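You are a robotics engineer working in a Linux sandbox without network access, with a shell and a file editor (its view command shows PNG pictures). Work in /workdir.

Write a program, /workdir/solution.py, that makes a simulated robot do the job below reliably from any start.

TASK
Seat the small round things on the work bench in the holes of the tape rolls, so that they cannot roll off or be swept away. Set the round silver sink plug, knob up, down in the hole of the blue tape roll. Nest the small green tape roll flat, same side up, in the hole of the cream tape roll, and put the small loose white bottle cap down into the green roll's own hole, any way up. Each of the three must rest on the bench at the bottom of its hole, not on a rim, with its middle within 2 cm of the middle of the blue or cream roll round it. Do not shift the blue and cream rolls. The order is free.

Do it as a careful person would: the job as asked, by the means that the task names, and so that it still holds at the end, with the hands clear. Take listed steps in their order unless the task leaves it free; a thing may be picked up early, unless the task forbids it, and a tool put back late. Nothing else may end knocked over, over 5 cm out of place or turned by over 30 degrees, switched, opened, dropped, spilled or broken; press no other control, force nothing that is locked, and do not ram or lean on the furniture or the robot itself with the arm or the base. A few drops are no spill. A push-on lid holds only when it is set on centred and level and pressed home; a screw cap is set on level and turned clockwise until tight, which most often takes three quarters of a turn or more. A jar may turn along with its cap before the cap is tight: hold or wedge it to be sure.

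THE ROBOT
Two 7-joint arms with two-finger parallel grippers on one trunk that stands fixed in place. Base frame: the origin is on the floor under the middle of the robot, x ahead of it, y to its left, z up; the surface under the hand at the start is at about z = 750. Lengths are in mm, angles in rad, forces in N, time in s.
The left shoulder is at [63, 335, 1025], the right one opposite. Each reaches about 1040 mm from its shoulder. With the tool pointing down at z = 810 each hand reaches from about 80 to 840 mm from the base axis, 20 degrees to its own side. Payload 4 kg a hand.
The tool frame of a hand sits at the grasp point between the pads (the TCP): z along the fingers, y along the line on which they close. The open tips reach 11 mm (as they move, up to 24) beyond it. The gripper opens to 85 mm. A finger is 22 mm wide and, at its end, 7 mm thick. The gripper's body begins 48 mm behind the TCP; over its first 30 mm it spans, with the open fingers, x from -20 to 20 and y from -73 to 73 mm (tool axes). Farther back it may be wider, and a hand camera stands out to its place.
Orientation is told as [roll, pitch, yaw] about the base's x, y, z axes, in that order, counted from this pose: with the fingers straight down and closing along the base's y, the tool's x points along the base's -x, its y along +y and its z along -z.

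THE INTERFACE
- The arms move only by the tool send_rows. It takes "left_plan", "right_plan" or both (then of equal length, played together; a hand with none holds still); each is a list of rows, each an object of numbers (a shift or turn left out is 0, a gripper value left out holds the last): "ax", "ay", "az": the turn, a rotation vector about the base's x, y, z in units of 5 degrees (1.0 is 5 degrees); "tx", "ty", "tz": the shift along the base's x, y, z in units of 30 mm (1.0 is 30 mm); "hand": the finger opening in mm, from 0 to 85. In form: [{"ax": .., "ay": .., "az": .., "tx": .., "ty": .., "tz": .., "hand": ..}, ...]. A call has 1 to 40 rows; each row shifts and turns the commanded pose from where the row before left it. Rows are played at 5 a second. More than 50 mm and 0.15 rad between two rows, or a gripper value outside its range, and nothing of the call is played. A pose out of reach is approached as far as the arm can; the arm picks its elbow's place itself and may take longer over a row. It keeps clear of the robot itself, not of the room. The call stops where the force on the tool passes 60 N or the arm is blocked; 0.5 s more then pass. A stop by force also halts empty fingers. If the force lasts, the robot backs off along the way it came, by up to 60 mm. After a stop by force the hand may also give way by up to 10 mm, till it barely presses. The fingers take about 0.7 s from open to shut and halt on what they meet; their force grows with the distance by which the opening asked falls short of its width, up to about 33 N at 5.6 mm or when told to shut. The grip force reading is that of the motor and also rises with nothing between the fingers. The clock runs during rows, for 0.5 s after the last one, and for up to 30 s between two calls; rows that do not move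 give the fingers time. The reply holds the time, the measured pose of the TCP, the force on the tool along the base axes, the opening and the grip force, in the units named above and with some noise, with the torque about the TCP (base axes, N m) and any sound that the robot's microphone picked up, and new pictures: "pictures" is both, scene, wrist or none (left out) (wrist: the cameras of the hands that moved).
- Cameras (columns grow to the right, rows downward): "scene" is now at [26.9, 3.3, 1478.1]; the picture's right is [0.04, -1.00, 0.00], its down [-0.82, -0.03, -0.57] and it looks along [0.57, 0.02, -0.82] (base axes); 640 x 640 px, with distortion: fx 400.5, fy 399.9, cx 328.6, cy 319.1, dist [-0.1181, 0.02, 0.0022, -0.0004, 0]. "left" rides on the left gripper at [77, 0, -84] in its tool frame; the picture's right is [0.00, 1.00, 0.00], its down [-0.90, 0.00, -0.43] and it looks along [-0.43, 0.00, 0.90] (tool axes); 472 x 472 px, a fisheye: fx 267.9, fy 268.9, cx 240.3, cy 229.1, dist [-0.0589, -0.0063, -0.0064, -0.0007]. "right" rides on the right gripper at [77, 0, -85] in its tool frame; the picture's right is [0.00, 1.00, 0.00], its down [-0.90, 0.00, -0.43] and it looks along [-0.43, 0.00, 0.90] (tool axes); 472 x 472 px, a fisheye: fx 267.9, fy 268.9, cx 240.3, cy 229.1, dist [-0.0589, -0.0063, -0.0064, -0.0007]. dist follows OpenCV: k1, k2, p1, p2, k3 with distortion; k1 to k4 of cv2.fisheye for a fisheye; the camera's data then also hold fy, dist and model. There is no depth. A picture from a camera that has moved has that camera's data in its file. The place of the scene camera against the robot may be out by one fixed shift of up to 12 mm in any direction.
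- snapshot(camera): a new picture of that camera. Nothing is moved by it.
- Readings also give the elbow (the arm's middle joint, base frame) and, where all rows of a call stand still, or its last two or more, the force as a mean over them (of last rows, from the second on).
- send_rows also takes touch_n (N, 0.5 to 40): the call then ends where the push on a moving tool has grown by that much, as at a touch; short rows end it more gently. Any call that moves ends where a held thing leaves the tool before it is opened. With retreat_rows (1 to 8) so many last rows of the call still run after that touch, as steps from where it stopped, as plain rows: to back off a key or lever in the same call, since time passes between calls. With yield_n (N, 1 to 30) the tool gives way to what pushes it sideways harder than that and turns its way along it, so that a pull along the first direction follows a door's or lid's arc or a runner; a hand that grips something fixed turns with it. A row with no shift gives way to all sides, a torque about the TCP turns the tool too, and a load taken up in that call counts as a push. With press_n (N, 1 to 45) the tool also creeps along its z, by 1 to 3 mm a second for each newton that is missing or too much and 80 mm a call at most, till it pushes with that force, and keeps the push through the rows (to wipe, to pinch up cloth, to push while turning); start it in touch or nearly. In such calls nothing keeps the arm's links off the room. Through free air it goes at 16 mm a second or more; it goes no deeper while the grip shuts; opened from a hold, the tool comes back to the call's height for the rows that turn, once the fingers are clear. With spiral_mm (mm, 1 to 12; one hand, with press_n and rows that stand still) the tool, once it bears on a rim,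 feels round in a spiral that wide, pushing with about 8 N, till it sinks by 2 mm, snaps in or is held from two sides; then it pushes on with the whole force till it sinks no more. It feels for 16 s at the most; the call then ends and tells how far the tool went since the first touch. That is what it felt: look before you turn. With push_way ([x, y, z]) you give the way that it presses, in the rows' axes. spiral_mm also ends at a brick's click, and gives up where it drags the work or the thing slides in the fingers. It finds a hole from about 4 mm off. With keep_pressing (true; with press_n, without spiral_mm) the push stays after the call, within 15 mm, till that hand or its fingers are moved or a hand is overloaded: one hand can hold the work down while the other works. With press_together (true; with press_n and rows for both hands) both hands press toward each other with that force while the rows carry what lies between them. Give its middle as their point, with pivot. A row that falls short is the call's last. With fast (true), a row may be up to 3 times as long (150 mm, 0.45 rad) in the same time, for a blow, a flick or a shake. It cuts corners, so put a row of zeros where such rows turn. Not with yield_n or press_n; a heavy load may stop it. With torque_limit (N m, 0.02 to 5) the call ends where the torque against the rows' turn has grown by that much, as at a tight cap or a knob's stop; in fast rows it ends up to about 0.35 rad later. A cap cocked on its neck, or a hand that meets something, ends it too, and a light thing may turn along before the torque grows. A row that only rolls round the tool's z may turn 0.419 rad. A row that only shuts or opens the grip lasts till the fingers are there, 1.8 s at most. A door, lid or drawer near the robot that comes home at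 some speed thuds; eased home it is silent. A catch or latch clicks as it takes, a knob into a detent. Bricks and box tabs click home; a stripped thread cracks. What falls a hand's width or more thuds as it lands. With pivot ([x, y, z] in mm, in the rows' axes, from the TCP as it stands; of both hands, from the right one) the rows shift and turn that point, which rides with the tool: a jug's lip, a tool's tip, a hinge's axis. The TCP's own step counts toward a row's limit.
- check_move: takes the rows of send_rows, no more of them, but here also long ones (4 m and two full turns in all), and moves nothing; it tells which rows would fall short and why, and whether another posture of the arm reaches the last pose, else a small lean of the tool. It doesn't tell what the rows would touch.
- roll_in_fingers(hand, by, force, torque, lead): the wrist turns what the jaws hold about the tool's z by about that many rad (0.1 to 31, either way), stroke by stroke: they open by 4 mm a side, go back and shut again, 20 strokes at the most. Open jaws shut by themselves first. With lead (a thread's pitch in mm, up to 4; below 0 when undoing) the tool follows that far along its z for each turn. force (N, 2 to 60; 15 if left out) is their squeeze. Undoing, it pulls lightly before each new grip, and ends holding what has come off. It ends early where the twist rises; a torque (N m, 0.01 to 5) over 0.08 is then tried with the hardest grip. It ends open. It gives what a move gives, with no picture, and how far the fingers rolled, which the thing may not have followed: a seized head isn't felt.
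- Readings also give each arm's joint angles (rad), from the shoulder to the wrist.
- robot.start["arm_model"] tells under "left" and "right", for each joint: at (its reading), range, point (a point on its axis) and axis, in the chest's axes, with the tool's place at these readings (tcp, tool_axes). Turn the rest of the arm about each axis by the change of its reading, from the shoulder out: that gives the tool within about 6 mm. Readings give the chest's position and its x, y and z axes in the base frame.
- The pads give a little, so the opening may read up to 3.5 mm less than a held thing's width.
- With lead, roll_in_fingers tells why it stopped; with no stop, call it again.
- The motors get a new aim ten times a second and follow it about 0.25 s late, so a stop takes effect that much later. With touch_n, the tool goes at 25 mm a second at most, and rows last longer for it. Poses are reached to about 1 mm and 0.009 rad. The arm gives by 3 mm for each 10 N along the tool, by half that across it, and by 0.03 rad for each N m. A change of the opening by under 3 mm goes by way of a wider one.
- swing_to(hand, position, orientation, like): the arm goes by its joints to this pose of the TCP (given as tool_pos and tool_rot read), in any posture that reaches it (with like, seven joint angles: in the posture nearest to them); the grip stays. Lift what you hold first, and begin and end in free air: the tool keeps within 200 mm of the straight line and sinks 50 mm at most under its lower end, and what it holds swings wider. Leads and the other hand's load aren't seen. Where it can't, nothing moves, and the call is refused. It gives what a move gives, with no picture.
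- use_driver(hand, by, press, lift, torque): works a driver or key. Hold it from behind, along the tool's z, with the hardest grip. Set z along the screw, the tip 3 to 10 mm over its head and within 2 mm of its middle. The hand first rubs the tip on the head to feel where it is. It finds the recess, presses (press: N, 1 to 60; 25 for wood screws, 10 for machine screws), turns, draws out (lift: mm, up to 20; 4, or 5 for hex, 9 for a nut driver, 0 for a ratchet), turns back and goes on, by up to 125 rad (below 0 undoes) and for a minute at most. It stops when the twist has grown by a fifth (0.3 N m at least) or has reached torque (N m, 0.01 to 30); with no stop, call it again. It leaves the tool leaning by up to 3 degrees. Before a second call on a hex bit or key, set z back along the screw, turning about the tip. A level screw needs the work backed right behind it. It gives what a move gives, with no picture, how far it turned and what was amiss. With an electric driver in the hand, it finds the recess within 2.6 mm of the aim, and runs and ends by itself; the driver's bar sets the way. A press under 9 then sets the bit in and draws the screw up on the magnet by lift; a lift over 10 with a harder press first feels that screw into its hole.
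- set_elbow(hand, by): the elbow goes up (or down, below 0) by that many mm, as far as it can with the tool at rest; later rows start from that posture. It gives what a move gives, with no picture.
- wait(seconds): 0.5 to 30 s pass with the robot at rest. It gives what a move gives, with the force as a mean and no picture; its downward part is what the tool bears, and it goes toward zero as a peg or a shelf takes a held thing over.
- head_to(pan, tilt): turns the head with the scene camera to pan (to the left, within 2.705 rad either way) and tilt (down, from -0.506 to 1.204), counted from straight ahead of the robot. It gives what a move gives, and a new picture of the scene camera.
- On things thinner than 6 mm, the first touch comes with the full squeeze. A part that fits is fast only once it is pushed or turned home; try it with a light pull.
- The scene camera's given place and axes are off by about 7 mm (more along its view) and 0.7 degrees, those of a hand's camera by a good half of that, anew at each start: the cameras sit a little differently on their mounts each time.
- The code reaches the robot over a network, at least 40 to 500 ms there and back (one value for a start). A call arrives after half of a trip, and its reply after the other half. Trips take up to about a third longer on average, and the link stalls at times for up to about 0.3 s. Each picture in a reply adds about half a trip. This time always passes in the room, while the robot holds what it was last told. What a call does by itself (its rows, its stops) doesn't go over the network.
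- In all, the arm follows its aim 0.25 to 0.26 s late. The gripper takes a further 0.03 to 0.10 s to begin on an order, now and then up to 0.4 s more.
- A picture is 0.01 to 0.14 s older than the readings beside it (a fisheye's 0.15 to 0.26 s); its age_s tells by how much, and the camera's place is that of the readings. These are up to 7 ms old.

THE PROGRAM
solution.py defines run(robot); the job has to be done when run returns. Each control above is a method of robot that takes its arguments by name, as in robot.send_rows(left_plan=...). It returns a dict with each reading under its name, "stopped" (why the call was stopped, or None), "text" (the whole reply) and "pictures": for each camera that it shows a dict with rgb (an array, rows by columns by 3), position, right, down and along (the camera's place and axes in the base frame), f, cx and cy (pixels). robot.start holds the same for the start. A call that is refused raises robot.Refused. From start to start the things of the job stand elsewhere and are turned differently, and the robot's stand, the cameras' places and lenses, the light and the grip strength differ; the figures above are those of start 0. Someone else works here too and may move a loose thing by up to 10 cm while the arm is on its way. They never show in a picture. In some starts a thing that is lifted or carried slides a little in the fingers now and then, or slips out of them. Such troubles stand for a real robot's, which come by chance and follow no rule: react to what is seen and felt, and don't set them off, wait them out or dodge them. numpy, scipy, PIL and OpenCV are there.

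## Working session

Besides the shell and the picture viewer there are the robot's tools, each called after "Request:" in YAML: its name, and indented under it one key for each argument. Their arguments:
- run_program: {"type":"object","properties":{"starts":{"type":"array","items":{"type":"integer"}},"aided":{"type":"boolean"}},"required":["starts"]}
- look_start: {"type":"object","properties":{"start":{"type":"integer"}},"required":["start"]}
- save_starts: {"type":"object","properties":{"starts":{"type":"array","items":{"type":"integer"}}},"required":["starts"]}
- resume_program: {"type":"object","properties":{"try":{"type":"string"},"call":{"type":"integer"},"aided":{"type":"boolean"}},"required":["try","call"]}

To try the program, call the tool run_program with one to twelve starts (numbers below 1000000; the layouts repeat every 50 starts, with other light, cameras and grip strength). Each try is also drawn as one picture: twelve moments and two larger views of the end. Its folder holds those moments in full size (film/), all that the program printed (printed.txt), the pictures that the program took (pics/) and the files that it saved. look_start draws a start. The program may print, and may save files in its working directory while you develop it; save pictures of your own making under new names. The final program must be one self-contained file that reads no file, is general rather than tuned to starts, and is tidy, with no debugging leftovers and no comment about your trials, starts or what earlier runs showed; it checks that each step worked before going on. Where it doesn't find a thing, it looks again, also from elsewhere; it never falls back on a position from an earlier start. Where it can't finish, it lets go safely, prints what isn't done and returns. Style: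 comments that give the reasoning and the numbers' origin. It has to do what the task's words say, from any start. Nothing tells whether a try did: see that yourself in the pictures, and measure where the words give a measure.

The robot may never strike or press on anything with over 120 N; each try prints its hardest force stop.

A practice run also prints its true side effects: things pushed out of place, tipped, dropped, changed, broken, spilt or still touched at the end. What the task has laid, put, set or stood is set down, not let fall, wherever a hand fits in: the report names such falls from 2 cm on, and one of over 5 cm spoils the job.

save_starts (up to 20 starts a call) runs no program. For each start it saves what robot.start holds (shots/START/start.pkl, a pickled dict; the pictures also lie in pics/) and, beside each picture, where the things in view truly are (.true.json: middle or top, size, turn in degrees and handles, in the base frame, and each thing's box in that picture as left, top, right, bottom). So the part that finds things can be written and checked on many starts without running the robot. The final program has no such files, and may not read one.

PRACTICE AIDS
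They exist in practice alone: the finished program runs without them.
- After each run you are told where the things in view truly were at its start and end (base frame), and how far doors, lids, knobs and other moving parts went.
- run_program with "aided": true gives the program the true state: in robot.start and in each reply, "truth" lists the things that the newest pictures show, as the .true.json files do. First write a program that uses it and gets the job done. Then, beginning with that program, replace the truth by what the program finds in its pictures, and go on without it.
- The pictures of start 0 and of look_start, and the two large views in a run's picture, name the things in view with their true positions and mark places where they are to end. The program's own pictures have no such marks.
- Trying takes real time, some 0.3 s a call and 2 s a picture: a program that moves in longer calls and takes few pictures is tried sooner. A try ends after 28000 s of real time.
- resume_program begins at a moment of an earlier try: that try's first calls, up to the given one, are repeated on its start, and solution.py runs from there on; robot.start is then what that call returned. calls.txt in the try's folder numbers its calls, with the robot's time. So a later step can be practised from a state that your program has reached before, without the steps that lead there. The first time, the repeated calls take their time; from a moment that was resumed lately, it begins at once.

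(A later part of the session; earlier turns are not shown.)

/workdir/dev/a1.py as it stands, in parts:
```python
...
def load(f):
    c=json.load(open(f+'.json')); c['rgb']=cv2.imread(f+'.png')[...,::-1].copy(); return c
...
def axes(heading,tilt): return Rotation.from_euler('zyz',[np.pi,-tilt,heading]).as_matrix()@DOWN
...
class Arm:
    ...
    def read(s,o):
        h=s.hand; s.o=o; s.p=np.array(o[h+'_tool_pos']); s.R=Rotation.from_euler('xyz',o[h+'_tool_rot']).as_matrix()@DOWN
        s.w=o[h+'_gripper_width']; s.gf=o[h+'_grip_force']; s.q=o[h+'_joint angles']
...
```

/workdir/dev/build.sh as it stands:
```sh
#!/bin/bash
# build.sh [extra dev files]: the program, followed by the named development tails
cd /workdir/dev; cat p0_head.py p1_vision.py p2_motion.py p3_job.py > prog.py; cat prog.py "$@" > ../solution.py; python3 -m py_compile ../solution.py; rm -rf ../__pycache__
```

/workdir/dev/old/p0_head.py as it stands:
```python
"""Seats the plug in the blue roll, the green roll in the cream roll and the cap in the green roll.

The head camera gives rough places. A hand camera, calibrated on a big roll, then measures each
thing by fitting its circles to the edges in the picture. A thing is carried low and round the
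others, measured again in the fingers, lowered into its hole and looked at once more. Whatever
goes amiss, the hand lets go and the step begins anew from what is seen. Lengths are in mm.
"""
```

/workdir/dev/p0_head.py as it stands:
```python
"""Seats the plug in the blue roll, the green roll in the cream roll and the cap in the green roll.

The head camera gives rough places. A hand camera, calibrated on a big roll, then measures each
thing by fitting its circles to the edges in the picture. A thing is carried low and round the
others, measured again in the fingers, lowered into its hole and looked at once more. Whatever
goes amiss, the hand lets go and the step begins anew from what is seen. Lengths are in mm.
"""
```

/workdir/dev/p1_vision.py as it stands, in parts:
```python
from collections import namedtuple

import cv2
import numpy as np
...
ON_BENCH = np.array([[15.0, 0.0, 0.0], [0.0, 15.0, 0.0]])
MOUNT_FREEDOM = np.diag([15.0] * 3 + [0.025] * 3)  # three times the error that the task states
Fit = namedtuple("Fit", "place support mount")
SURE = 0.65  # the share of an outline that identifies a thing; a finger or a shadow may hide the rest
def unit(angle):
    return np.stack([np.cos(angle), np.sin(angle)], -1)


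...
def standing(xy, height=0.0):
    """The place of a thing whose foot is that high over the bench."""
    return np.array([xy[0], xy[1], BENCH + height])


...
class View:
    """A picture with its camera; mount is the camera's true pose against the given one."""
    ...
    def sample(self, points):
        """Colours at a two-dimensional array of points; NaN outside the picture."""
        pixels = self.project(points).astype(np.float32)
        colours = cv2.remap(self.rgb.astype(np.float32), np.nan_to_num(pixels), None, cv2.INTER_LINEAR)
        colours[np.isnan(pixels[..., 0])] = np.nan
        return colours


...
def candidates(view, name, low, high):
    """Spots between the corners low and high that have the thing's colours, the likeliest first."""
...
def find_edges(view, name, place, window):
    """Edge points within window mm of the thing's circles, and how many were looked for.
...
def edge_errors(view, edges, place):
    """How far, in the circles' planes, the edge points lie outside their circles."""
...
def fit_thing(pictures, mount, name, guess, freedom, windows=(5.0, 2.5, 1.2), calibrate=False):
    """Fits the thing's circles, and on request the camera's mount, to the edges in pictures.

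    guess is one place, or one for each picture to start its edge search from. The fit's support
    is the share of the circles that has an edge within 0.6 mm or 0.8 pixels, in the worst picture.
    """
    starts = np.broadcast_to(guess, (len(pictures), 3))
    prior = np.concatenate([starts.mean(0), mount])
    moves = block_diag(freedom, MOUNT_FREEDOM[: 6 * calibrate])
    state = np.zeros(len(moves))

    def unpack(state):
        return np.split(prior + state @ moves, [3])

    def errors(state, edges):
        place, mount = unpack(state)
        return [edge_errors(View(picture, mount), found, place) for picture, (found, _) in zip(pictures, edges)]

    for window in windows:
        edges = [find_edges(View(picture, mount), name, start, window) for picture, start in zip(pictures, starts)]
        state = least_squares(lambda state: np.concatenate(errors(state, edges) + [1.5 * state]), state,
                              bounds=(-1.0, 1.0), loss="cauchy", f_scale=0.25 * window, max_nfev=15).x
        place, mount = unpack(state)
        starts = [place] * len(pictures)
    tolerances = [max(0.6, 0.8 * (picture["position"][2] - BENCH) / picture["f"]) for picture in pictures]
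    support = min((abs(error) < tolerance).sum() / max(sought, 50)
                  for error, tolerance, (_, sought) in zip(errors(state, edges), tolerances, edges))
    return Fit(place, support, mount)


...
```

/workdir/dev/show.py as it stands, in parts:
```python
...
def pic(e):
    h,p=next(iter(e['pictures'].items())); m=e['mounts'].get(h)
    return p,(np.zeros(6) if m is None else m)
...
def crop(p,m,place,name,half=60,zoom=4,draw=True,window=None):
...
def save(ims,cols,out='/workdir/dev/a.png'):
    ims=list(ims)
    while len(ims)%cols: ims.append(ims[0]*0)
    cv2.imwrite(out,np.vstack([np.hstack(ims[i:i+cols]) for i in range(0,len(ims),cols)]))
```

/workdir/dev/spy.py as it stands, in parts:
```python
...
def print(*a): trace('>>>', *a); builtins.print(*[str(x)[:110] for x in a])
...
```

Request:
run_program:
  starts: [56,57,68,69,103,67,50,63]
  aided: true

```text
start 56: the program ran to its end; ended at 3544 s after 1132 calls; force stops 0; side effects: none; picture: runs/016_start56/film.png
truly, at the start (base frame, mm): plug middle [842.0, 1.0, 763.0], turned 45.0 degrees; work bench top [1063.0, -39.0, 750.0], turned -135.0 degrees; insulating tape middle [684.0, 142.0, 759.0], turned -22.0 degrees; yellow oil bottle cap middle [785.0, -92.0, 759.0], turned -135.0 degrees; masking tape middle [486.0, -66.0, 762.0], turned -135.0 degrees; masking tape middle [681.0, -300.0, 762.0], turned -135.0 degrees; grey buffing cloth middle [752.0, -474.0, 759.0]
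truly, at the end (base frame, mm): plug middle [842.0, 1.0, 763.0], turned 45.0 degrees; work bench top [1063.0, -39.0, 750.0], turned -135.0 degrees; insulating tape middle [684.0, 142.0, 759.0], turned -22.0 degrees; yellow oil bottle cap middle [785.0, -92.0, 759.0], turned -135.0 degrees; matt black helmet middle [384.0, -776.0, 764.0], turned -45.0 degrees; yellow glue pack middle [840.0, -547.0, 881.0], turned -133.0 degrees; grey buffing cloth middle [752.0, -474.0, 759.0]
truly, parts that move: grey helmet visor turns from 0 (shut) to 75 (open) degrees: -0 at the start, -0 to -0 on the way, -0 at the end; white helmet visor turns from 0 (shut) to 75 (open) degrees: -0 at the start, -0 to -0 on the way, -0 at the end; spray button slides from 0 (shut) to 5 (open) mm: -0 at the start, -0 to -0 on the way, -0 at the end
plug: no view of the spot is within reach; looking again
plug: the arm fell short of its aim; looking again
plug: the arm fell short of its aim; looking again
plug: the arm fell short of its aim; looking again
plug: the arm fell short of its aim; looking again
plug: the arm fell short of its aim; looking again
plug: no view of the spot is within reach; looking again
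plug: the arm fell short of its aim; looking again
plug: the arm fell short of its aim; looking again
plug: the arm fell short of its aim; looking again
plug: the arm fell short of its aim; looking again
plug: the arm fell short of its aim; looking again
plug: the arm fell short of its aim; looking again
plug: no view of the spot is within reach; looking again
green roll: the arm fell short of its aim; looking again
green roll: the arm fell short of its aim; looking again
green roll: the arm fell short of its aim; looking again
green roll: the arm fell short of its aim; looking again
green roll: the arm fell short of its aim; looking again
green roll: the arm fell short of its aim; looking again
green roll: the arm fell short of its aim; looking again
green roll: the arm fell short of its aim; looking again
green roll: the arm fell short of its aim; looking again
green roll: no view of the spot is within reach; looking again
green roll: the arm fell short of its aim; looking again
green roll: no view of the spot is within reach; looking again
green roll: the arm fell short of its aim; looking again
green roll: the arm fell short of its aim; looking again
Not done: the plug into the blue roll, because no view of the spot is within reach.
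Not done: the green roll into the cream roll, because the arm fell short of its aim.
Not done: the cap into the green roll, because the green roll is not seated.

start 57: the program ran to its end; ended at 174 s after 76 calls; force stops 0; side effects: none; picture: runs/016_start57/film.png
truly, at the start (base frame, mm): plug middle [885.0, 305.0, 763.0], turned 68.0 degrees; work bench top [1063.0, 32.0, 750.0], turned -135.0 degrees; insulating tape middle [740.0, 85.0, 759.0], turned 60.0 degrees; yellow oil bottle cap middle [785.0, -21.0, 759.0], turned -135.0 degrees; masking tape middle [605.0, -237.0, 762.0], turned -135.0 degrees; masking tape middle [523.0, -25.0, 762.0], turned -135.0 degrees; grey buffing cloth middle [752.0, -404.0, 759.0]
truly, at the end (base frame, mm): plug middle [607.0, -237.0, 763.0], turned 19.0 degrees; work bench top [1063.0, 32.0, 750.0], turned -135.0 degrees; insulating tape middle [522.0, -26.0, 759.0], turned 45.0 degrees; yellow oil bottle cap middle [521.0, -24.0, 759.0], turned -147.0 degrees; matt black helmet middle [384.0, -705.0, 764.0], turned -45.0 degrees; yellow glue pack middle [840.0, -476.0, 881.0], turned -133.0 degrees; white glaze bottle cap middle [851.0, -558.0, 883.0], turned -135.0 degrees
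truly, parts that move: black and yellow helmet visor turns from 0 (shut) to 75 (open) degrees: -0 at the start, -0 to -0 on the way, -0 at the end; grey helmet visor turns from 0 (shut) to 75 (open) degrees: -0 at the start, -0 to -0 on the way, -0 at the end; white helmet visor turns from 0 (shut) to 75 (open) degrees: -0 at the start, -0 to -0 on the way, -0 at the end
green roll: stopped in row 9 (left hand): the held thing left the tool; the commanded pose is now the measured
green roll: stopped in row 7 (left hand): the held thing left the tool; the commanded pose is now the measured
Done: the plug, the green roll and the cap are seen seated.

start 68: the program ran to its end; ended at 162 s after 61 calls; force stops 0; side effects: none; picture: runs/016_start68/film.png
truly, at the start (base frame, mm): plug middle [964.0, 77.0, 763.0], turned -79.0 degrees; work bench top [1027.0, -3.0, 750.0], turned -135.0 degrees; insulating tape middle [752.0, 291.0, 759.0], turned -30.0 degrees; yellow oil bottle cap middle [750.0, -56.0, 759.0], turned -135.0 degrees; masking tape middle [518.0, -112.0, 762.0], turned -135.0 degrees; masking tape middle [726.0, -192.0, 762.0], turned -135.0 degrees; grey buffing cloth middle [717.0, -439.0, 759.0]; yellow glue pack middle [805.0, -511.0, 881.0], turned -133.0 degrees; yellow polishing cloth middle [836.0, -294.0, 754.0]
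truly, at the end (base frame, mm): plug middle [727.0, -193.0, 763.0], turned -98.0 degrees; work bench top [1027.0, -3.0, 750.0], turned -135.0 degrees; insulating tape middle [516.0, -118.0, 759.0], turned -72.0 degrees; yellow oil bottle cap middle [516.0, -117.0, 759.0], turned -150.0 degrees; matt black helmet middle [349.0, -740.0, 764.0], turned -45.0 degrees; yellow glue pack middle [805.0, -511.0, 881.0], turned -133.0 degrees; white glaze bottle cap middle [816.0, -594.0, 883.0], turned -135.0 degrees; grey buffing cloth middle [717.0, -439.0, 759.0]; yellow oil bottle middle [789.0, -566.0, 821.0], turned -135.0 degrees; brown compound tub lid middle [839.0, -538.0, 860.0], turned -135.0 degrees
truly, parts that move: white helmet visor turns from 0 (shut) to 75 (open) degrees: -0 at the start, -0 to -0 on the way, -0 at the end; grey helmet visor turns from 0 (shut) to 75 (open) degrees: -0 at the start, -0 to -0 on the way, -0 at the end; black and yellow helmet visor turns from 0 (shut) to 75 (open) degrees: -0 at the start, -0 to -0 on the way, -0 at the end
Done: the plug, the green roll and the cap are seen seated.

start 69: the program ran to its end; ended at 212 s after 85 calls; force stops 0; side effects: none; picture: runs/016_start69/film.png
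truly, at the start (base frame, mm): plug middle [843.0, -72.0, 763.0], turned 165.0 degrees; work bench top [1027.0, -3.0, 750.0], turned -135.0 degrees; insulating tape middle [938.0, 251.0, 759.0], turned 12.0 degrees; yellow oil bottle cap middle [750.0, -56.0, 759.0], turned -135.0 degrees; masking tape middle [613.0, -252.0, 762.0], turned -135.0 degrees; masking tape middle [634.0, 72.0, 762.0], turned -135.0 degrees; grey buffing cloth middle [717.0, -439.0, 759.0]; yellow glue pack middle [805.0, -511.0, 881.0], turned -133.0 degrees; yellow polishing cloth middle [836.0, -294.0, 754.0]; orange applicator sponge middle [863.0, -215.0, 762.0]
truly, at the end (base frame, mm): plug middle [613.0, -251.0, 763.0], turned 153.0 degrees; work bench top [1027.0, -3.0, 750.0], turned -135.0 degrees; insulating tape middle [634.0, 67.0, 759.0], turned 16.0 degrees; yellow oil bottle cap middle [634.0, 70.0, 759.0], turned -130.0 degrees; matt black helmet middle [349.0, -740.0, 764.0], turned -45.0 degrees; yellow glue pack middle [805.0, -511.0, 881.0], turned -133.0 degrees; white glaze bottle cap middle [816.0, -594.0, 883.0], turned -135.0 degrees; grey buffing cloth middle [717.0, -439.0, 759.0]; yellow oil bottle middle [789.0, -566.0, 821.0], turned -135.0 degrees; masking tape middle [613.0, -252.0, 762.0], turned -135.0 degrees
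truly, parts that move: white helmet visor turns from 0 (shut) to 75 (open) degrees: -0 at the start, -0 to -0 on the way, -0 at the end; black and yellow helmet visor turns from 0 (shut) to 75 (open) degrees: -0 at the start, -0 to -0 on the way, -0 at the end; grey helmet visor turns from 0 (shut) to 75 (open) degrees: -0 at the start, -0 to -0 on the way, -0 at the end
green roll: it is no longer where it was seen; looking again
green roll: stopped in row 12 (left hand): the held thing left the tool; the commanded pose is now the measure
green roll: stopped in row 10 (left hand): the held thing left the tool; the commanded pose is now the measure
Done: the plug, the green roll and the cap are seen seated.

start 103: the program ran to its end; ended at 154 s after 67 calls; force stops 0; side effects: none; picture: runs/016_start103/film.png
truly, at the start (base frame, mm): plug middle [712.0, 718.0, 763.0], turned 58.0 degrees; work bench top [779.0, 674.0, 750.0], turned -90.0 degrees; insulating tape middle [489.0, 601.0, 759.0], turned -49.0 degrees; yellow oil bottle cap middle [620.0, 440.0, 759.0], turned -90.0 degrees; masking tape middle [569.0, 154.0, 762.0], turned -90.0 degrees; masking tape middle [464.0, 343.0, 762.0], turned -90.0 degrees; grey helmet visor middle [788.0, 843.0, 860.0], turned to -0.0 degrees (shut 0.0, open 75.0)
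truly, at the end (base frame, mm): plug middle [464.0, 344.0, 763.0], turned 29.0 degrees; work bench top [779.0, 674.0, 750.0], turned -90.0 degrees; insulating tape middle [566.0, 147.0, 759.0], turned -99.0 degrees; yellow oil bottle cap middle [567.0, 148.0, 759.0], turned -120.0 degrees
truly, parts that move: grey helmet visor turns from 0 (shut) to 75 (open) degrees: -0 at the start, -0 to -0 on the way, -0 at the end; white helmet visor turns from 0 (shut) to 75 (open) degrees: -0 at the start, -0 to -0 on the way, -0 at the end; black and yellow helmet visor turns from 0 (shut) to 75 (open) degrees: -0 at the start, -0 to -0 on the way, -0 at the end
Done: the plug, the green roll and the cap are seen seated.

start 67: the program ran to its end; ended at 126 s after 57 calls; force stops 0; side effects: none; picture: runs/016_start67/film.png
truly, at the start (base frame, mm): plug middle [677.0, 781.0, 763.0], turned -98.0 degrees; work bench top [729.0, 724.0, 750.0], turned -90.0 degrees; insulating tape middle [457.0, 696.0, 759.0], turned 49.0 degrees; yellow oil bottle cap middle [570.0, 490.0, 759.0], turned -90.0 degrees; masking tape middle [429.0, 568.0, 762.0], turned -90.0 degrees; masking tape middle [608.0, 201.0, 762.0], turned -90.0 degrees; paper cup middle [764.0, 523.0, 778.0], turned -90.0 degrees; orange applicator sponge middle [762.0, 458.0, 762.0]
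truly, at the end (base frame, mm): plug middle [608.0, 201.0, 763.0], turned -148.0 degrees; work bench top [729.0, 724.0, 750.0], turned -90.0 degrees; insulating tape middle [433.0, 564.0, 759.0], turned 41.0 degrees; yellow oil bottle cap middle [434.0, 564.0, 759.0], turned -75.0 degrees; masking tape middle [429.0, 568.0, 762.0], turned -90.0 degrees
truly, parts that move: black and yellow helmet visor turns from 0 (shut) to 75 (open) degrees: -0 at the start, -0 to -0 on the way, -0 at the end; grey helmet visor turns from 0 (shut) to 75 (open) degrees: -0 at the start, -0 to -0 on the way, -0 at the end; white helmet visor turns from 0 (shut) to 75 (open) degrees: -0 at the start, -0 to -0 on the way, -0 at the end; red helmet visor turns from 0 (shut) to 75 (open) degrees: 39.6 at the start, 39.6 to 39.6 on the way, 39.6 at the end
Done: the plug, the green roll and the cap are seen seated.

start 50: the program ran to its end; ended at 155 s after 67 calls; force stops 0; side effects: none; picture: runs/016_start50/film.png
truly, at the start (base frame, mm): plug middle [894.0, 302.0, 763.0], turned 92.0 degrees; work bench top [1063.0, 32.0, 750.0], turned -135.0 degrees; insulating tape middle [983.0, 99.0, 759.0], turned 41.0 degrees; yellow oil bottle cap middle [785.0, -21.0, 759.0], turned -135.0 degrees; masking tape middle [567.0, -124.0, 762.0], turned -135.0 degrees; masking tape middle [640.0, 108.0, 762.0], turned -135.0 degrees; grey buffing cloth middle [752.0, -404.0, 759.0]; yellow polishing cloth middle [871.0, -259.0, 754.0]; orange applicator sponge middle [898.0, -179.0, 762.0]
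truly, at the end (base frame, mm): plug middle [567.0, -125.0, 763.0], turned 52.0 degrees; work bench top [1063.0, 32.0, 750.0], turned -135.0 degrees; insulating tape middle [642.0, 113.0, 759.0], turned 33.0 degrees; yellow oil bottle cap middle [641.0, 112.0, 759.0], turned -130.0 degrees; matt black helmet middle [384.0, -705.0, 764.0], turned -45.0 degrees; yellow glue pack middle [840.0, -476.0, 881.0], turned -133.0 degrees; white glaze bottle cap middle [851.0, -558.0, 883.0], turned -135.0 degrees
truly, parts that move: grey helmet visor turns from 0 (shut) to 75 (open) degrees: -0 at the start, -0 to -0 on the way, -0 at the end; white helmet visor turns from 0 (shut) to 75 (open) degrees: -0 at the start, -0 to -0 on the way, -0 at the end; black and yellow helmet visor turns from 0 (shut) to 75 (open) degrees: -0 at the start, -0 to -0 on the way, -0 at the end
Done: the plug, the green roll and the cap are seen seated.

start 63: the program ran to its end; ended at 177 s after 63 calls; force stops 0; side effects: none; picture: runs/016_start63/film.png
truly, at the start (base frame, mm): plug middle [866.0, -39.0, 763.0], turned -93.0 degrees; work bench top [1063.0, -39.0, 750.0], turned -135.0 degrees; insulating tape middle [836.0, 206.0, 759.0], turned -66.0 degrees; yellow oil bottle cap middle [785.0, -92.0, 759.0], turned -135.0 degrees; masking tape middle [551.0, -117.0, 762.0], turned -135.0 degrees; masking tape middle [771.0, 70.0, 762.0], turned -135.0 degrees; grey buffing cloth middle [752.0, -474.0, 759.0]
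truly, at the end (base frame, mm): plug middle [551.0, -116.0, 763.0], turned -88.0 degrees; work bench top [1063.0, -39.0, 750.0], turned -135.0 degrees; insulating tape middle [773.0, 69.0, 759.0], turned -76.0 degrees; yellow oil bottle cap middle [772.0, 70.0, 759.0], turned -122.0 degrees; matt black helmet middle [384.0, -776.0, 764.0], turned -45.0 degrees; yellow glue pack middle [840.0, -547.0, 881.0], turned -133.0 degrees; grey buffing cloth middle [752.0, -474.0, 759.0]
truly, parts that move: white helmet visor turns from 0 (shut) to 75 (open) degrees: -0 at the start, -0 to -0 on the way, -0 at the end; grey helmet visor turns from 0 (shut) to 75 (open) degrees: -0 at the start, -0 to -0 on the way, -0 at the end
Done: the plug, the green roll and the cap are seen seated.
```

```bash
cd /workdir/dev && head -42 ../runs/016_start56/trace.txt | cut -c1-170; python3 - <<'E'
from show import *
L=pickle.load(open('/workdir/runs/016_start56/log.pkl','rb'))
save([cv2.resize(pic(e)[0]['rgb'][...,::-1],(400,400)) for e in L[:8]],4)
E
```

```text
  1    7.9 l head_view  n36 [ 173.1  748.9 1079.3] w 85.2 0.0 q [-1.   0.3  0.4  1.4 -0.1  1.5  0.1]  
  2   14.1 r head_view  n28 [ 450.1 -520.7 1081.4] w 85.1 0.1 q [-0.5  0.3 -0.1  1.4  0.   1.5 -0. ]  
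  3 head_to {'pan': 0.156, 'tilt': 0.9}
    survey {'blue': (array([ 694., -308.]), array([13., -8.])), 'cream': (array([498., -70.]), array([12., -4.])), 'green': (array([698., 140.]), array([14. , -2. ,  0.5]
    plan ('plug', 'blue') right 0 28 True
  4   20.4 r calibrate  n15 [461.9 -93.8 923.9] w 85.1 0.2 q [ 0.2  0.4 -0.4  1.8  0.3  0.7 -0.2]  
  5   23.2 r calibrate  n11 [452.2 -40.8 822.7] w 85.1 0.0 q [ 0.8  0.6  0.1  1.8  0.3  0.7 -1.5]  
  6   26.1 r calibrate  n11 [455.1 -91.8 802.6] w 85.1 0.1 q [ 0.3  0.6 -0.4  2.   0.6  0.4 -0.5]  
  7   28.9 r calibrate  n11 [ 493.9 -105.8  823.4] w 85.1 0.1 q [-0.2  0.9 -0.9  1.8  0.7  0.8  0.6]  
      fit cream sup 0.49 moved [-4.7 -4.2  0. ] err [-0.7 -0.2] 
  8   32.9 r head_view  n16 [ 451.  -519.5 1080. ] w 85.1 0.0 q [-0.9  0.4 -0.6  1.4  0.2  1.5 -0.2]  
  9 head_to {'pan': 0.156, 'tilt': 0.9}
 10   37.9 r calibrate  n15 [460.  -93.4 925.1] w 85.1 0.0 q [-0.   0.5 -0.8  1.8  0.5  0.8 -0.5]  
 11   40.9 r calibrate  n11 [453.5 -39.5 822.7] w 85.1 0.0 q [ 0.6  0.7 -0.3  1.8  0.6  0.7 -1.7]  
 12   43.7 r calibrate  n11 [455.7 -93.1 802.3] w 85.1 0.1 q [ 0.1  0.7 -0.6  2.   0.9  0.5 -0.8]  
 13   46.5 r calibrate  n11 [ 493.3 -105.9  823. ] w 85.1 0.0 q [-0.3  1.  -1.1  1.8  0.9  0.9  0.5]  
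      fit cream sup 0.47 moved [-6.7 -4.1  0. ] err [-0.7 -0.1] 
 14   51.2 r calibrate  n16 [831.1 334.1 922.7] w 85.1 0.1 q [ 0.7  1.5 -0.8  0.1  0.8  0.4 -0. ]  
 15   55.1 r calibrate  n13 [610.8 174.6 824.8] w 85.1 0.1 q [ 0.9  1.2 -0.1  0.6  0.6  1.2 -1.4]  
 16   58.0 r calibrate  n11 [731.  213.9 804.5] w 85.1 0.1 q [ 0.6  1.4 -0.6  0.5  0.7  0.9 -0.2]  
 17   61.0 r calibrate  n12 [616.6 175.8 823.5] w 85.1 0.1 q [ 0.4  1.4 -1.   0.5  0.6  1.3  1.1]  
 18   64.6 r calibrate  n15 [751.7 -63.1 924.7] w 85.1 0.1 q [ 0.1  0.9 -0.6  1.   0.6  0.9 -0.3]  
 19   67.7 r calibrate  n12 [745.  -30.9 823.7] w 85.1 0.0 q [ 0.5  1.2 -0.1  0.6  0.6  1.2 -1.4]  
 20   70.5 r calibrate  n11 [770.3 -69.7 803.4] w 85.1 0.0 q [ 0.1  1.1 -0.5  1.1  0.7  0.7 -0.4]  
 21   73.3 r calibrate  n11 [ 782.3 -114.5  822.7] w 85.1 0.1 q [-0.1  1.4 -1.   0.5  0.6  1.3  1.1]  
      fit cream sup 0.01 moved [-39.5 -20.8   0. ] err [131.5 247.2] 
 22   77.5 r head_view  n17 [ 449.2 -520.2 1079.5] w 85.1 0.1 q [-1.   0.4 -0.8  1.4  0.3  1.5 -0.2]  
 23 head_to {'pan': 0.656, 'tilt': 0.9}
 24   82.8 r calibrate  n15 [461.  -92.9 923.3] w 85.1 0.0 q [-0.1  0.5 -0.9  1.8  0.6  0.8 -0.6]  
 25   85.7 r calibrate  n11 [451.8 -41.2 822.5] w 85.1 0.0 q [ 0.5  0.7 -0.4  1.8  0.7  0.8 -1.8]  
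 26   88.5 r calibrate  n11 [455.4 -91.5 800.2] w 85.1 0.1 q [ 0.1  0.7 -0.7  2.   0.9  0.6 -0.8]  
 27   91.3 r calibrate  n11 [ 494.3 -105.4  822.2] w 85.1 0.1 q [-0.3  1.  -1.2  1.7  0.9  0.9  0.5]  
      fit cream sup 0.44 moved [-4.7 -4.2  0. ] err [-0.7 -0.2] 
 28   94.7 r calibrate  n13 [749.5 -62.8 924.5] w 85.1 0.1 q [ 0.   1.  -0.8  1.   0.8  1.  -0.4]  
 29   97.8 r calibrate  n12 [742.9 -31.8 823.7] w 85.1 0.2 q [ 0.5  1.2 -0.4  0.6  0.8  1.3 -1.5]  
 30  100.8 r calibrate  n12 [765.3 -65.2 803.7] w 85.1 0.1 q [ 0.1  1.1 -0.7  1.1  0.9  0.7 -0.5]  
 31  103.6 r calibrate  n11 [ 782.1 -115.4  823.4] w 85.1 0.1 q [-0.1  1.4 -1.2  0.5  0.8  1.3  1. ]  
      fit cream sup 0.02 moved [-39.  -16.4   0. ] err [130.  251.6] 
 32  112.0 r calibrate  n14 [826.7 336.4 924.4] w 85.1 0.1 q [ 0.7  1.5  0.8  0.  -0.8  0.5  0. ]  
 33  115.5 r calibrate  n13 [616.  182.9 823.4] w 85.1 0.1 q [ 1.1  1.3  1.1  0.6 -0.7  1.3 -1. ]  
 34  118.6 r calibrate  n12 [740.9 224.4 803.7] w 85.1 0.1 q [ 0.8  1.4  0.8  0.4 -0.9  0.9  0.2]  
 35  121.6 r calibrate  n12 [615.8 169.8 822.9] w 85.1 0.2 q [ 0.6  1.2  0.3  0.6 -0.7  1.3  1.5]  
```

View /workdir/dev/a.png

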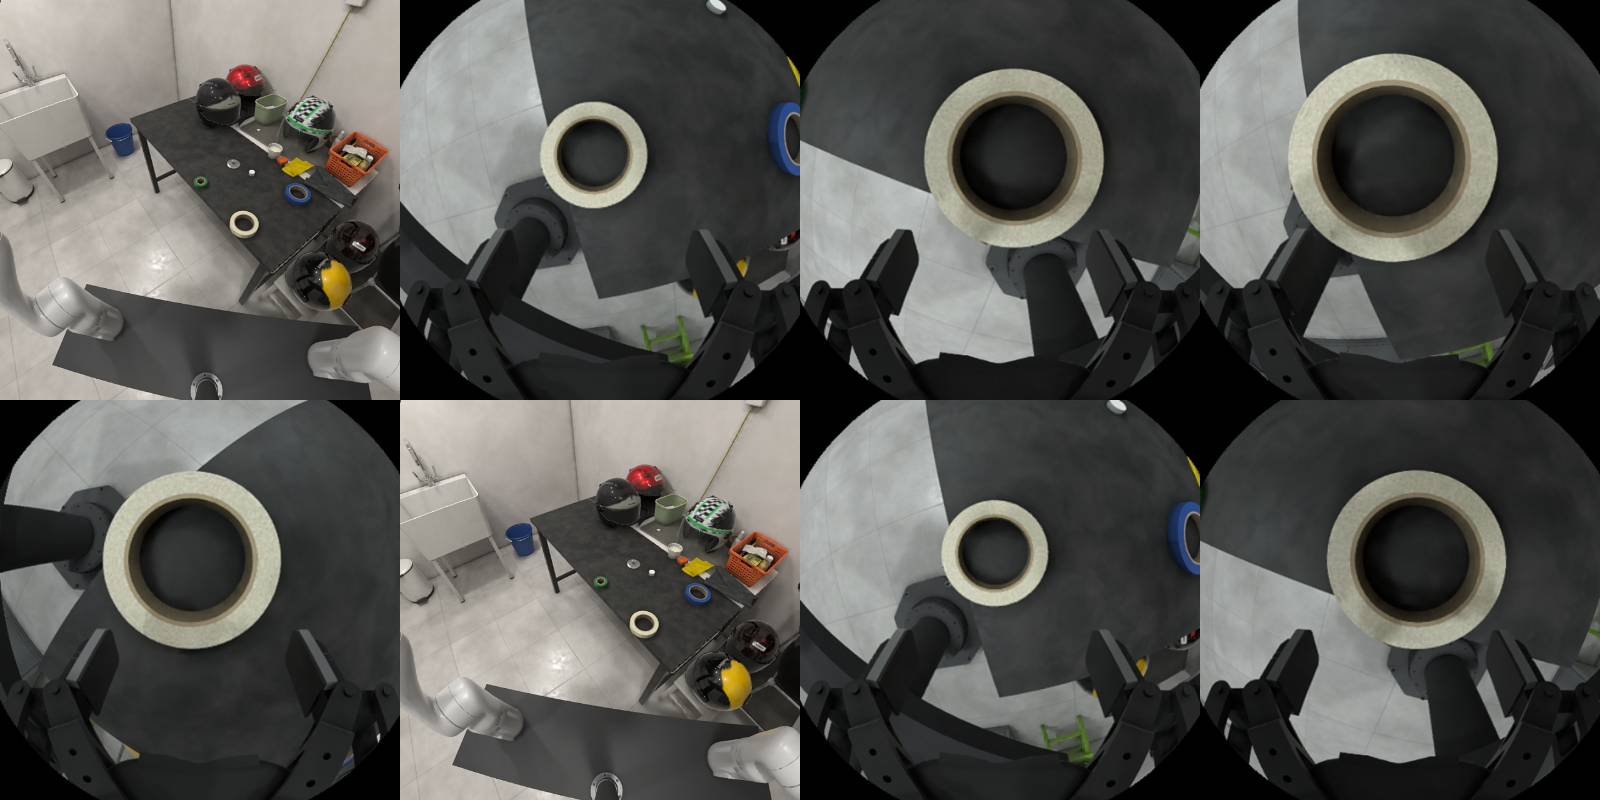

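```bash
cd /workdir/dev && cat > t_cal.py <<'E'
from show import *
np.set_printoptions(precision=2,suppress=True,linewidth=200)
L=pickle.load(open('/workdir/runs/016_start56/log.pkl','rb')); E=L[1:5]; P=[pic(e)[0] for e in E]
G=[standing(candidates(View(p),'cream',np.array([486,-66.])-200,np.array([486,-66.])+200)[0]) for p in P]
f=fit_thing(P,np.zeros(6),'cream',G,ON_BENCH,calibrate=True); print(f)
ims=[]
for p in P:
    v=View(p,f.mount); ed,s=find_edges(v,'cream',f.place,1.2)
    print(s,[(len(c[2]),np.percentile(edge_errors(v,[c],f.place),[10,50,90])) for c in ed])
    rr=np.arange(34,45,0.5); prof=v.sample(f.place+[0,0,25]+np.insert(unit(np.arange(72)*np.pi/36),2,0,axis=-1)[:,None]*rr[None,:,None]).max(-1)
    print('   ',np.median(prof,0).round())
    ims.append(crop(p,f.mount,f.place,'cream',half=130,zoom=2,draw=False,window=2.5))
save(ims[1:3],2)
E
python3 t_cal.py
```

```text
Fit(place=array([485.34, -66.17, 750.  ]), support=np.float64(0.4861111111111111), mount=array([ 2.1 ,  1.09, 15.  , -0.02, -0.01,  0.02]))
144 [(72, array([-0.06,  0.26,  0.55])), (72, array([0.18, 0.41, 0.74]))]
    [ 37.  38.  39.  39.  41.  44.  55.  73.  99. 126. 146. 158. 162. 165. 172. 182. 192. 198. 200. 201. 201. 201.]
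144 [(69, array([-0.05,  0.4 ,  0.8 ])), (61, array([0.09, 0.53, 1.07]))]
    [ 36.  39.  41.  44.  46.  47.  50.  64.  84. 102. 122. 131. 131. 130. 132. 141. 157. 164. 165. 165. 164. 164.]
144 [(65, array([-0.18,  0.28,  1.11])), (48, array([-0.18,  0.27,  1.05]))]
    [ 41.  45.  48.  53.  55.  57.  60.  64.  71. 109. 119. 134. 139. 139. 147. 155. 158. 171. 172. 172. 171. 172.]
144 [(71, array([-0.06,  0.48,  0.89])), (57, array([0.03, 0.5 , 1.1 ]))]
    [ 54.  58.  59.  62.  64.  65.  65.  67.  84. 119. 137. 153. 156. 154. 154. 162. 178. 190. 192. 192. 192. 192.]
```

View /workdir/dev/a.png

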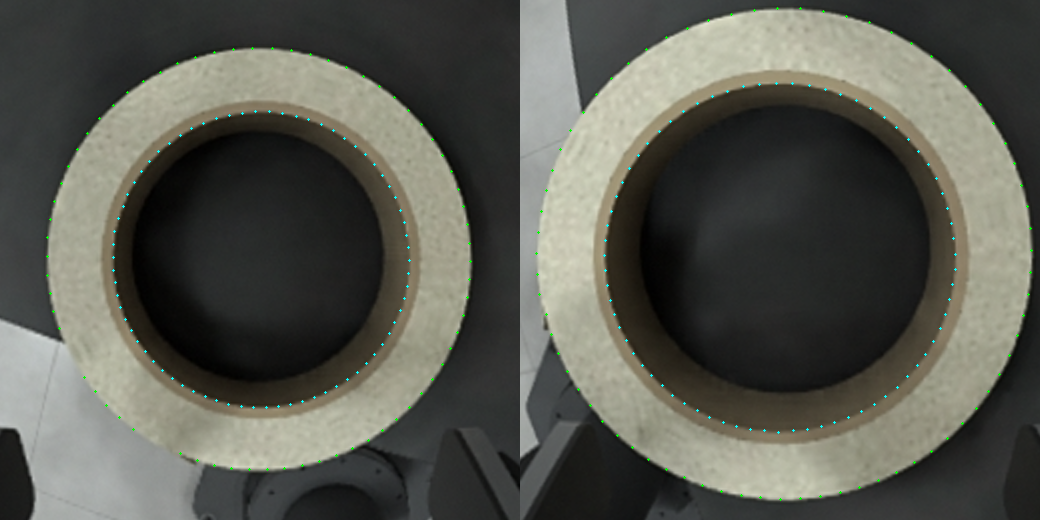

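```bash
cd /workdir/dev && python3 - <<'E'
s=open('p1_vision.py').read()
s=s.replace('''    state = np.zeros(len(moves))
''','''    state = np.zeros(len(moves))
    limits = np.where(np.arange(len(moves)) < len(freedom), 1.0, np.inf)
''').replace("bounds=(-1.0, 1.0), loss","bounds=(-limits, limits), loss")
open('p1_vision.py','w').write(s)
E
./build.sh spy.py; cat > t_cal2.py <<'E'
from show import *
import glob
from multiprocessing import Pool
np.set_printoptions(precision=1,suppress=True,linewidth=200)
WS={'3':(5.,2.5,1.2),'4':(8.,5.,2.5,1.2),'5':(8.,5.,5.,2.5,1.2),'6':(10.,6.,4.,2.5,1.2)}
def guesses(P,name,xy):
    G=[]
    for p in P:
        s=candidates(View(p),name,xy-200,xy+200)
        if not len(s): return None
        G.append(standing(s[0]))
    return G
def work(d):
    L=[e for e in pickle.load(open(d+'/log.pkl','rb')) if e['tag']=='calibrate'][:4]; P=[pic(e)[0] for e in L]
    xy=min(L[-1]['rolls'],key=lambda r:np.linalg.norm(r-P[2]['position'][:2]))
    fs={n:fit_thing(P,np.zeros(6),n,g,ON_BENCH,WS['4'],calibrate=True) for n in('blue','cream') if (g:=guesses(P,n,xy)) and np.linalg.norm(g[0][:2]-xy)<30}
    if not fs: return d,None,None
    name=max(fs,key=lambda n:fs[n].support); f=fs[name]; rng=np.random.default_rng(1); res={k:[] for k in WS}
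    for z in (-28,-18,18,28):
        Q=[]; m=np.r_[rng.normal(0,6,2),z,rng.normal(0,.02,3)]
        for p in P:
            v=View(p,f.mount); ax=v.axes@Rotation.from_rotvec(-m[3:]).as_matrix()
            Q.append({**p,'position':v.position-ax@m[:3],'right':ax[:,0],'down':ax[:,1],'along':ax[:,2]})
        g=guesses(Q,name,xy)
        for k,w in WS.items():
            r=fit_thing(Q,np.zeros(6),name,g,ON_BENCH,w,calibrate=True) if g else None
            res[k].append('n' if r is None else '.' if r.support>.6 and np.linalg.norm(r.mount[:3]-m[:3])<2 else 'X' if r.support>.6 else 'f')
    return d,(name,round(float(f.support),2),f.mount*[1,1,1,1e3,1e3,1e3],f.place[:2]-xy),{k:''.join(v) for k,v in res.items()}
for d,a,b in Pool(2).map(work,sorted(glob.glob('/workdir/runs/01[0346]*'))): print(d[14:],*(a or ()),*(b or {}).values())
E
time python3 t_cal2.py
```

```text
010_start0 cream 1.0 [-1.3 -0.8 -4.1  2.7 -2.8  0.8] [-0.   0.1] f... f... f... f...
010_start10 cream 0.99 [-1.  -1.9  1.4 -7.5 -4.  -1.1] [-0.1  0.6] f..f f... f... f...
010_start12 blue 0.99 [  0.3  -3.3  -9.6 -10.2   1.    1.2] [0.4 0.5] ...f .... .... ....
010_start16 cream 0.89 [-2.6  1.7  3.2 -2.7  0.7 18.6] [0.5 0.6] f... .... .... ....
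010_start17 cream 1.0 [-0.7  4.9  0.7 -8.9 -1.2 13.7] [0.1 0.2] f... f... f... f...
010_start2 cream 1.0 [  0.6  -0.8  -1.4 -10.3   3.3 -42.6] [-0.7 -0. ] f... f... f... f...
010_start5 cream 1.0 [-3.2  1.2 -3.1 -3.9  9.2  1.1] [ 0.  -0.1] f..f f... f... f...
010_start53 blue 0.98 [  5.3   2.1  -4.  -10.    2.8   0.7] [-0.3 -0.4] ...f .... .... ....
013_start1 blue 0.96 [ 1.2  0.8 -0.6  0.4 -2.5 -0.2] [-0.7 -0.1] ...f .... .... ....
013_start13 blue 1.0 [-0.2  3.2  8.9 -4.6  0.8 -7.9] [0.1 0.6] ...f .... .... ....
013_start14 cream 1.0 [ 5.2  2.1 -4.3 -5.4 -2.1 -1.3] [ 0.1 -0.3] f..f f... f... f...
013_start18 cream 1.0 [ 0.3  1.6 -5.  -0.1  1.2 -7.1] [ 0.5 -0. ] f... f... f... f...
013_start19 blue 0.99 [-0.5  0.3 -3.5 -2.4  2.   1. ] [-0.2 -0.9] ...f .... .... ....
013_start4 cream 0.89 [-6.7 -3.6  0.2 -8.5 -0.7 11.4] [-0.2 -0. ] f... f... f... f...
013_start6 cream 0.94 [ 0.7 -2.1  4.9 -5.6 -4.   1.2] [ 0.7 -0. ] f... f... f... f...
013_start9 cream 0.92 [ 2.8  3.2 -5.3 -5.5 -1.2  3.5] [0.7 0.2] ...f .... .... ....
014_start15 cream 1.0 [ 6.2  2.7 -0.8 -1.2  0.5  1.6] [-0.6 -0.4] f..f f... f... f...
014_start17 cream 1.0 [ 0.   5.3  0.6 -6.5 -8.3 26.4] [0.1 0.1] f... f... f... f...
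014_start2 cream 1.0 [ 0.6 -0.1 -1.4 -7.7 -0.3  0.5] [-0.7  0.2] f... f... f... f...
014_start7 cream 1.0 [ 1.7 -0.6  4.1 -4.9  1.6 36.5] [ 0.3 -0.3] f..f f... f... f...
016_start103 blue 0.97 [-1.7 -2.8 -5.   4.8 -5.2 16.8] [-0.4  0.2] ...f .... .... ....
016_start50 cream 1.0 [-0.8  0.5  2.1  6.3  3.2  9.6] [0.3 0. ] ...f .... .... ....
016_start56 cream 0.97 [ 2.4  2.9 16.6 -5.3 -8.8 -1.1] [-0.7 -0.5] .... .... .... ....
016_start57 cream 1.0 [-1.5  3.6  0.2 -7.1  4.8 19.8] [ 0.5 -0.2] f..f f... f... f...
016_start63 blue 1.0 [ 1.3 -0.9  3.4 -5.8  3.6  1.3] [-0.1 -0.2] ...f .... .... ....
016_start67 cream 1.0 [ 2.4 -1.   2.7 -0.8 -0.3 -0.7] [ 0.4 -0. ] f... f... f... f...
016_start68 cream 1.0 [-1.7  6.7 -5.5 -0.9 -0.2 -0.2] [ 0.3 -0.5] .... .... .... ....
016_start69 blue 1.0 [ 0.5  0.8  3.4 -7.2  7.6  3.8] [-0.3 -1. ] ...f .... .... ....
real	0m37.952s
user	1m9.662s
sys	0m1.482s
```

```bash
cd /workdir/dev && cat > t_cal3.py <<'E'
from show import *
import glob,prog,collections
from multiprocessing import Pool
np.set_printoptions(precision=2,suppress=True,linewidth=200)
FULL=prog.MOUNT_FREEDOM.copy()
VAR={'6':FULL,'5':FULL[:5],'6tight':np.diag([15.]*3+[.025,.025,.002]),'all tight':np.diag([15.]*3+[.008,.008,.002])}
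def work(d):
    L=pickle.load(open(d+'/log.pkl','rb')); out=[]
    for h in('left','right'):
        C=[e for e in L if e['tag']=='calibrate' and h in e['pictures']][:4]
        if len(C)<4: continue
        P=[pic(e)[0] for e in C]; xy=min(C[-1]['rolls'],key=lambda r:np.linalg.norm(r-P[2]['position'][:2]))
        G=[standing(candidates(View(p),'cream',xy-200,xy+200)[0]) if 0 else standing(xy) for p in P]
        for k,F in VAR.items():
            prog.MOUNT_FREEDOM=F; f=fit_thing(P,np.zeros(6),'cream',G,ON_BENCH,(8.,5.,2.5,1.2),calibrate=True); out.append(((k,'cal'),1-f.support))
            for e in L:
                if h not in e['pictures'] or e['tag'] not in('pick','carry','look'): continue
                p=e['pictures'][h]; near=p['position'][:2]
                T=[('cream',r) for r in e['rolls']]+[(n,np.array(c[:2])) for n,(c,t) in e['true'].items() if t in(0,180) and c[2]==(763 if n=='plug' else 759)]
                for n,c in T:
                    dd=np.linalg.norm(c-near)
                    if dd>(200 if e['tag']=='look' else 60) or (e['tag']=='look' and e['n']%3): continue
                    g=fit_thing([p],f.mount,n,standing(c),ON_BENCH)
                    if g.support>.4: out.append(((k,e['tag'] if dd<60 else 'side'),np.linalg.norm(g.place[:2]-c)))
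    return out
S=collections.defaultdict(list)
for o in Pool(2).map(work,[d for d in sorted(glob.glob('/workdir/runs/01[0346]*')) if 'start56' not in d]):
    for k,r in o: S[k].append(r)
for k in sorted(S,key=lambda k:k[::-1]): print(k,len(S[k]),np.percentile(S[k],[50,90,98,100]))
E
time python3 t_cal3.py
```

```text
('5', 'cal') 33 [0.   0.05 0.11 0.12]
('6', 'cal') 33 [0.   0.05 0.11 0.11]
('6tight', 'cal') 33 [0.   0.05 0.11 0.12]
('all tight', 'cal') 33 [0.   0.05 0.11 0.12]
('5', 'carry') 129 [0.5  0.85 1.1  1.65]
('6', 'carry') 128 [0.67 1.33 1.88 2.19]
('6tight', 'carry') 129 [0.51 0.97 1.25 1.65]
('all tight', 'carry') 129 [0.51 0.96 1.24 1.65]
('5', 'look') 230 [0.52 0.96 1.3  1.71]
('6', 'look') 230 [0.54 1.   1.29 1.7 ]
('6tight', 'look') 230 [0.53 0.99 1.3  1.71]
('all tight', 'look') 230 [0.53 0.99 1.29 1.71]
('5', 'pick') 113 [0.58 1.03 1.46 1.92]
('6', 'pick') 113 [0.68 1.59 2.15 2.31]
('6tight', 'pick') 113 [0.59 1.06 1.58 1.92]
('all tight', 'pick') 113 [0.59 1.06 1.57 1.92]
('5', 'side') 90 [1.2  1.94 2.61 2.78]
('6', 'side') 91 [1.17 3.08 5.23 6.01]
('6tight', 'side') 92 [1.21 2.26 2.68 4.47]
('all tight', 'side') 90 [1.19 2.01 2.67 4.42]
real	0m26.758s
user	0m50.562s
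sys	0m1.313s
```

```bash
cd /workdir/dev && python3 - <<'E'
s=open('p0_head.py').read()
s=s.replace("from collections import namedtuple\n","from collections import namedtuple\nfrom itertools import chain\n")
s=s.replace('''MOUNT_FREEDOM = np.diag([15.0] * 3 + [0.025] * 3)  # three times the error that the task states
''','') 
open('p0_head.py','w').write(s)
E
grep -n "MOUNT_FREEDOM" p*.py | grep -v prog; sed -n 45,62p p0_head.py; head -5 p1_vision.py
```

```text
p1_vision.py:46:MOUNT_FREEDOM = np.diag([15.0] * 3 + [0.025] * 3)  # three times the error that the task states
p1_vision.py:224:    moves = block_diag(freedom, MOUNT_FREEDOM[: 6 * calibrate])
from collections import namedtuple

import cv2
import numpy as np
from scipy import ndimage
```

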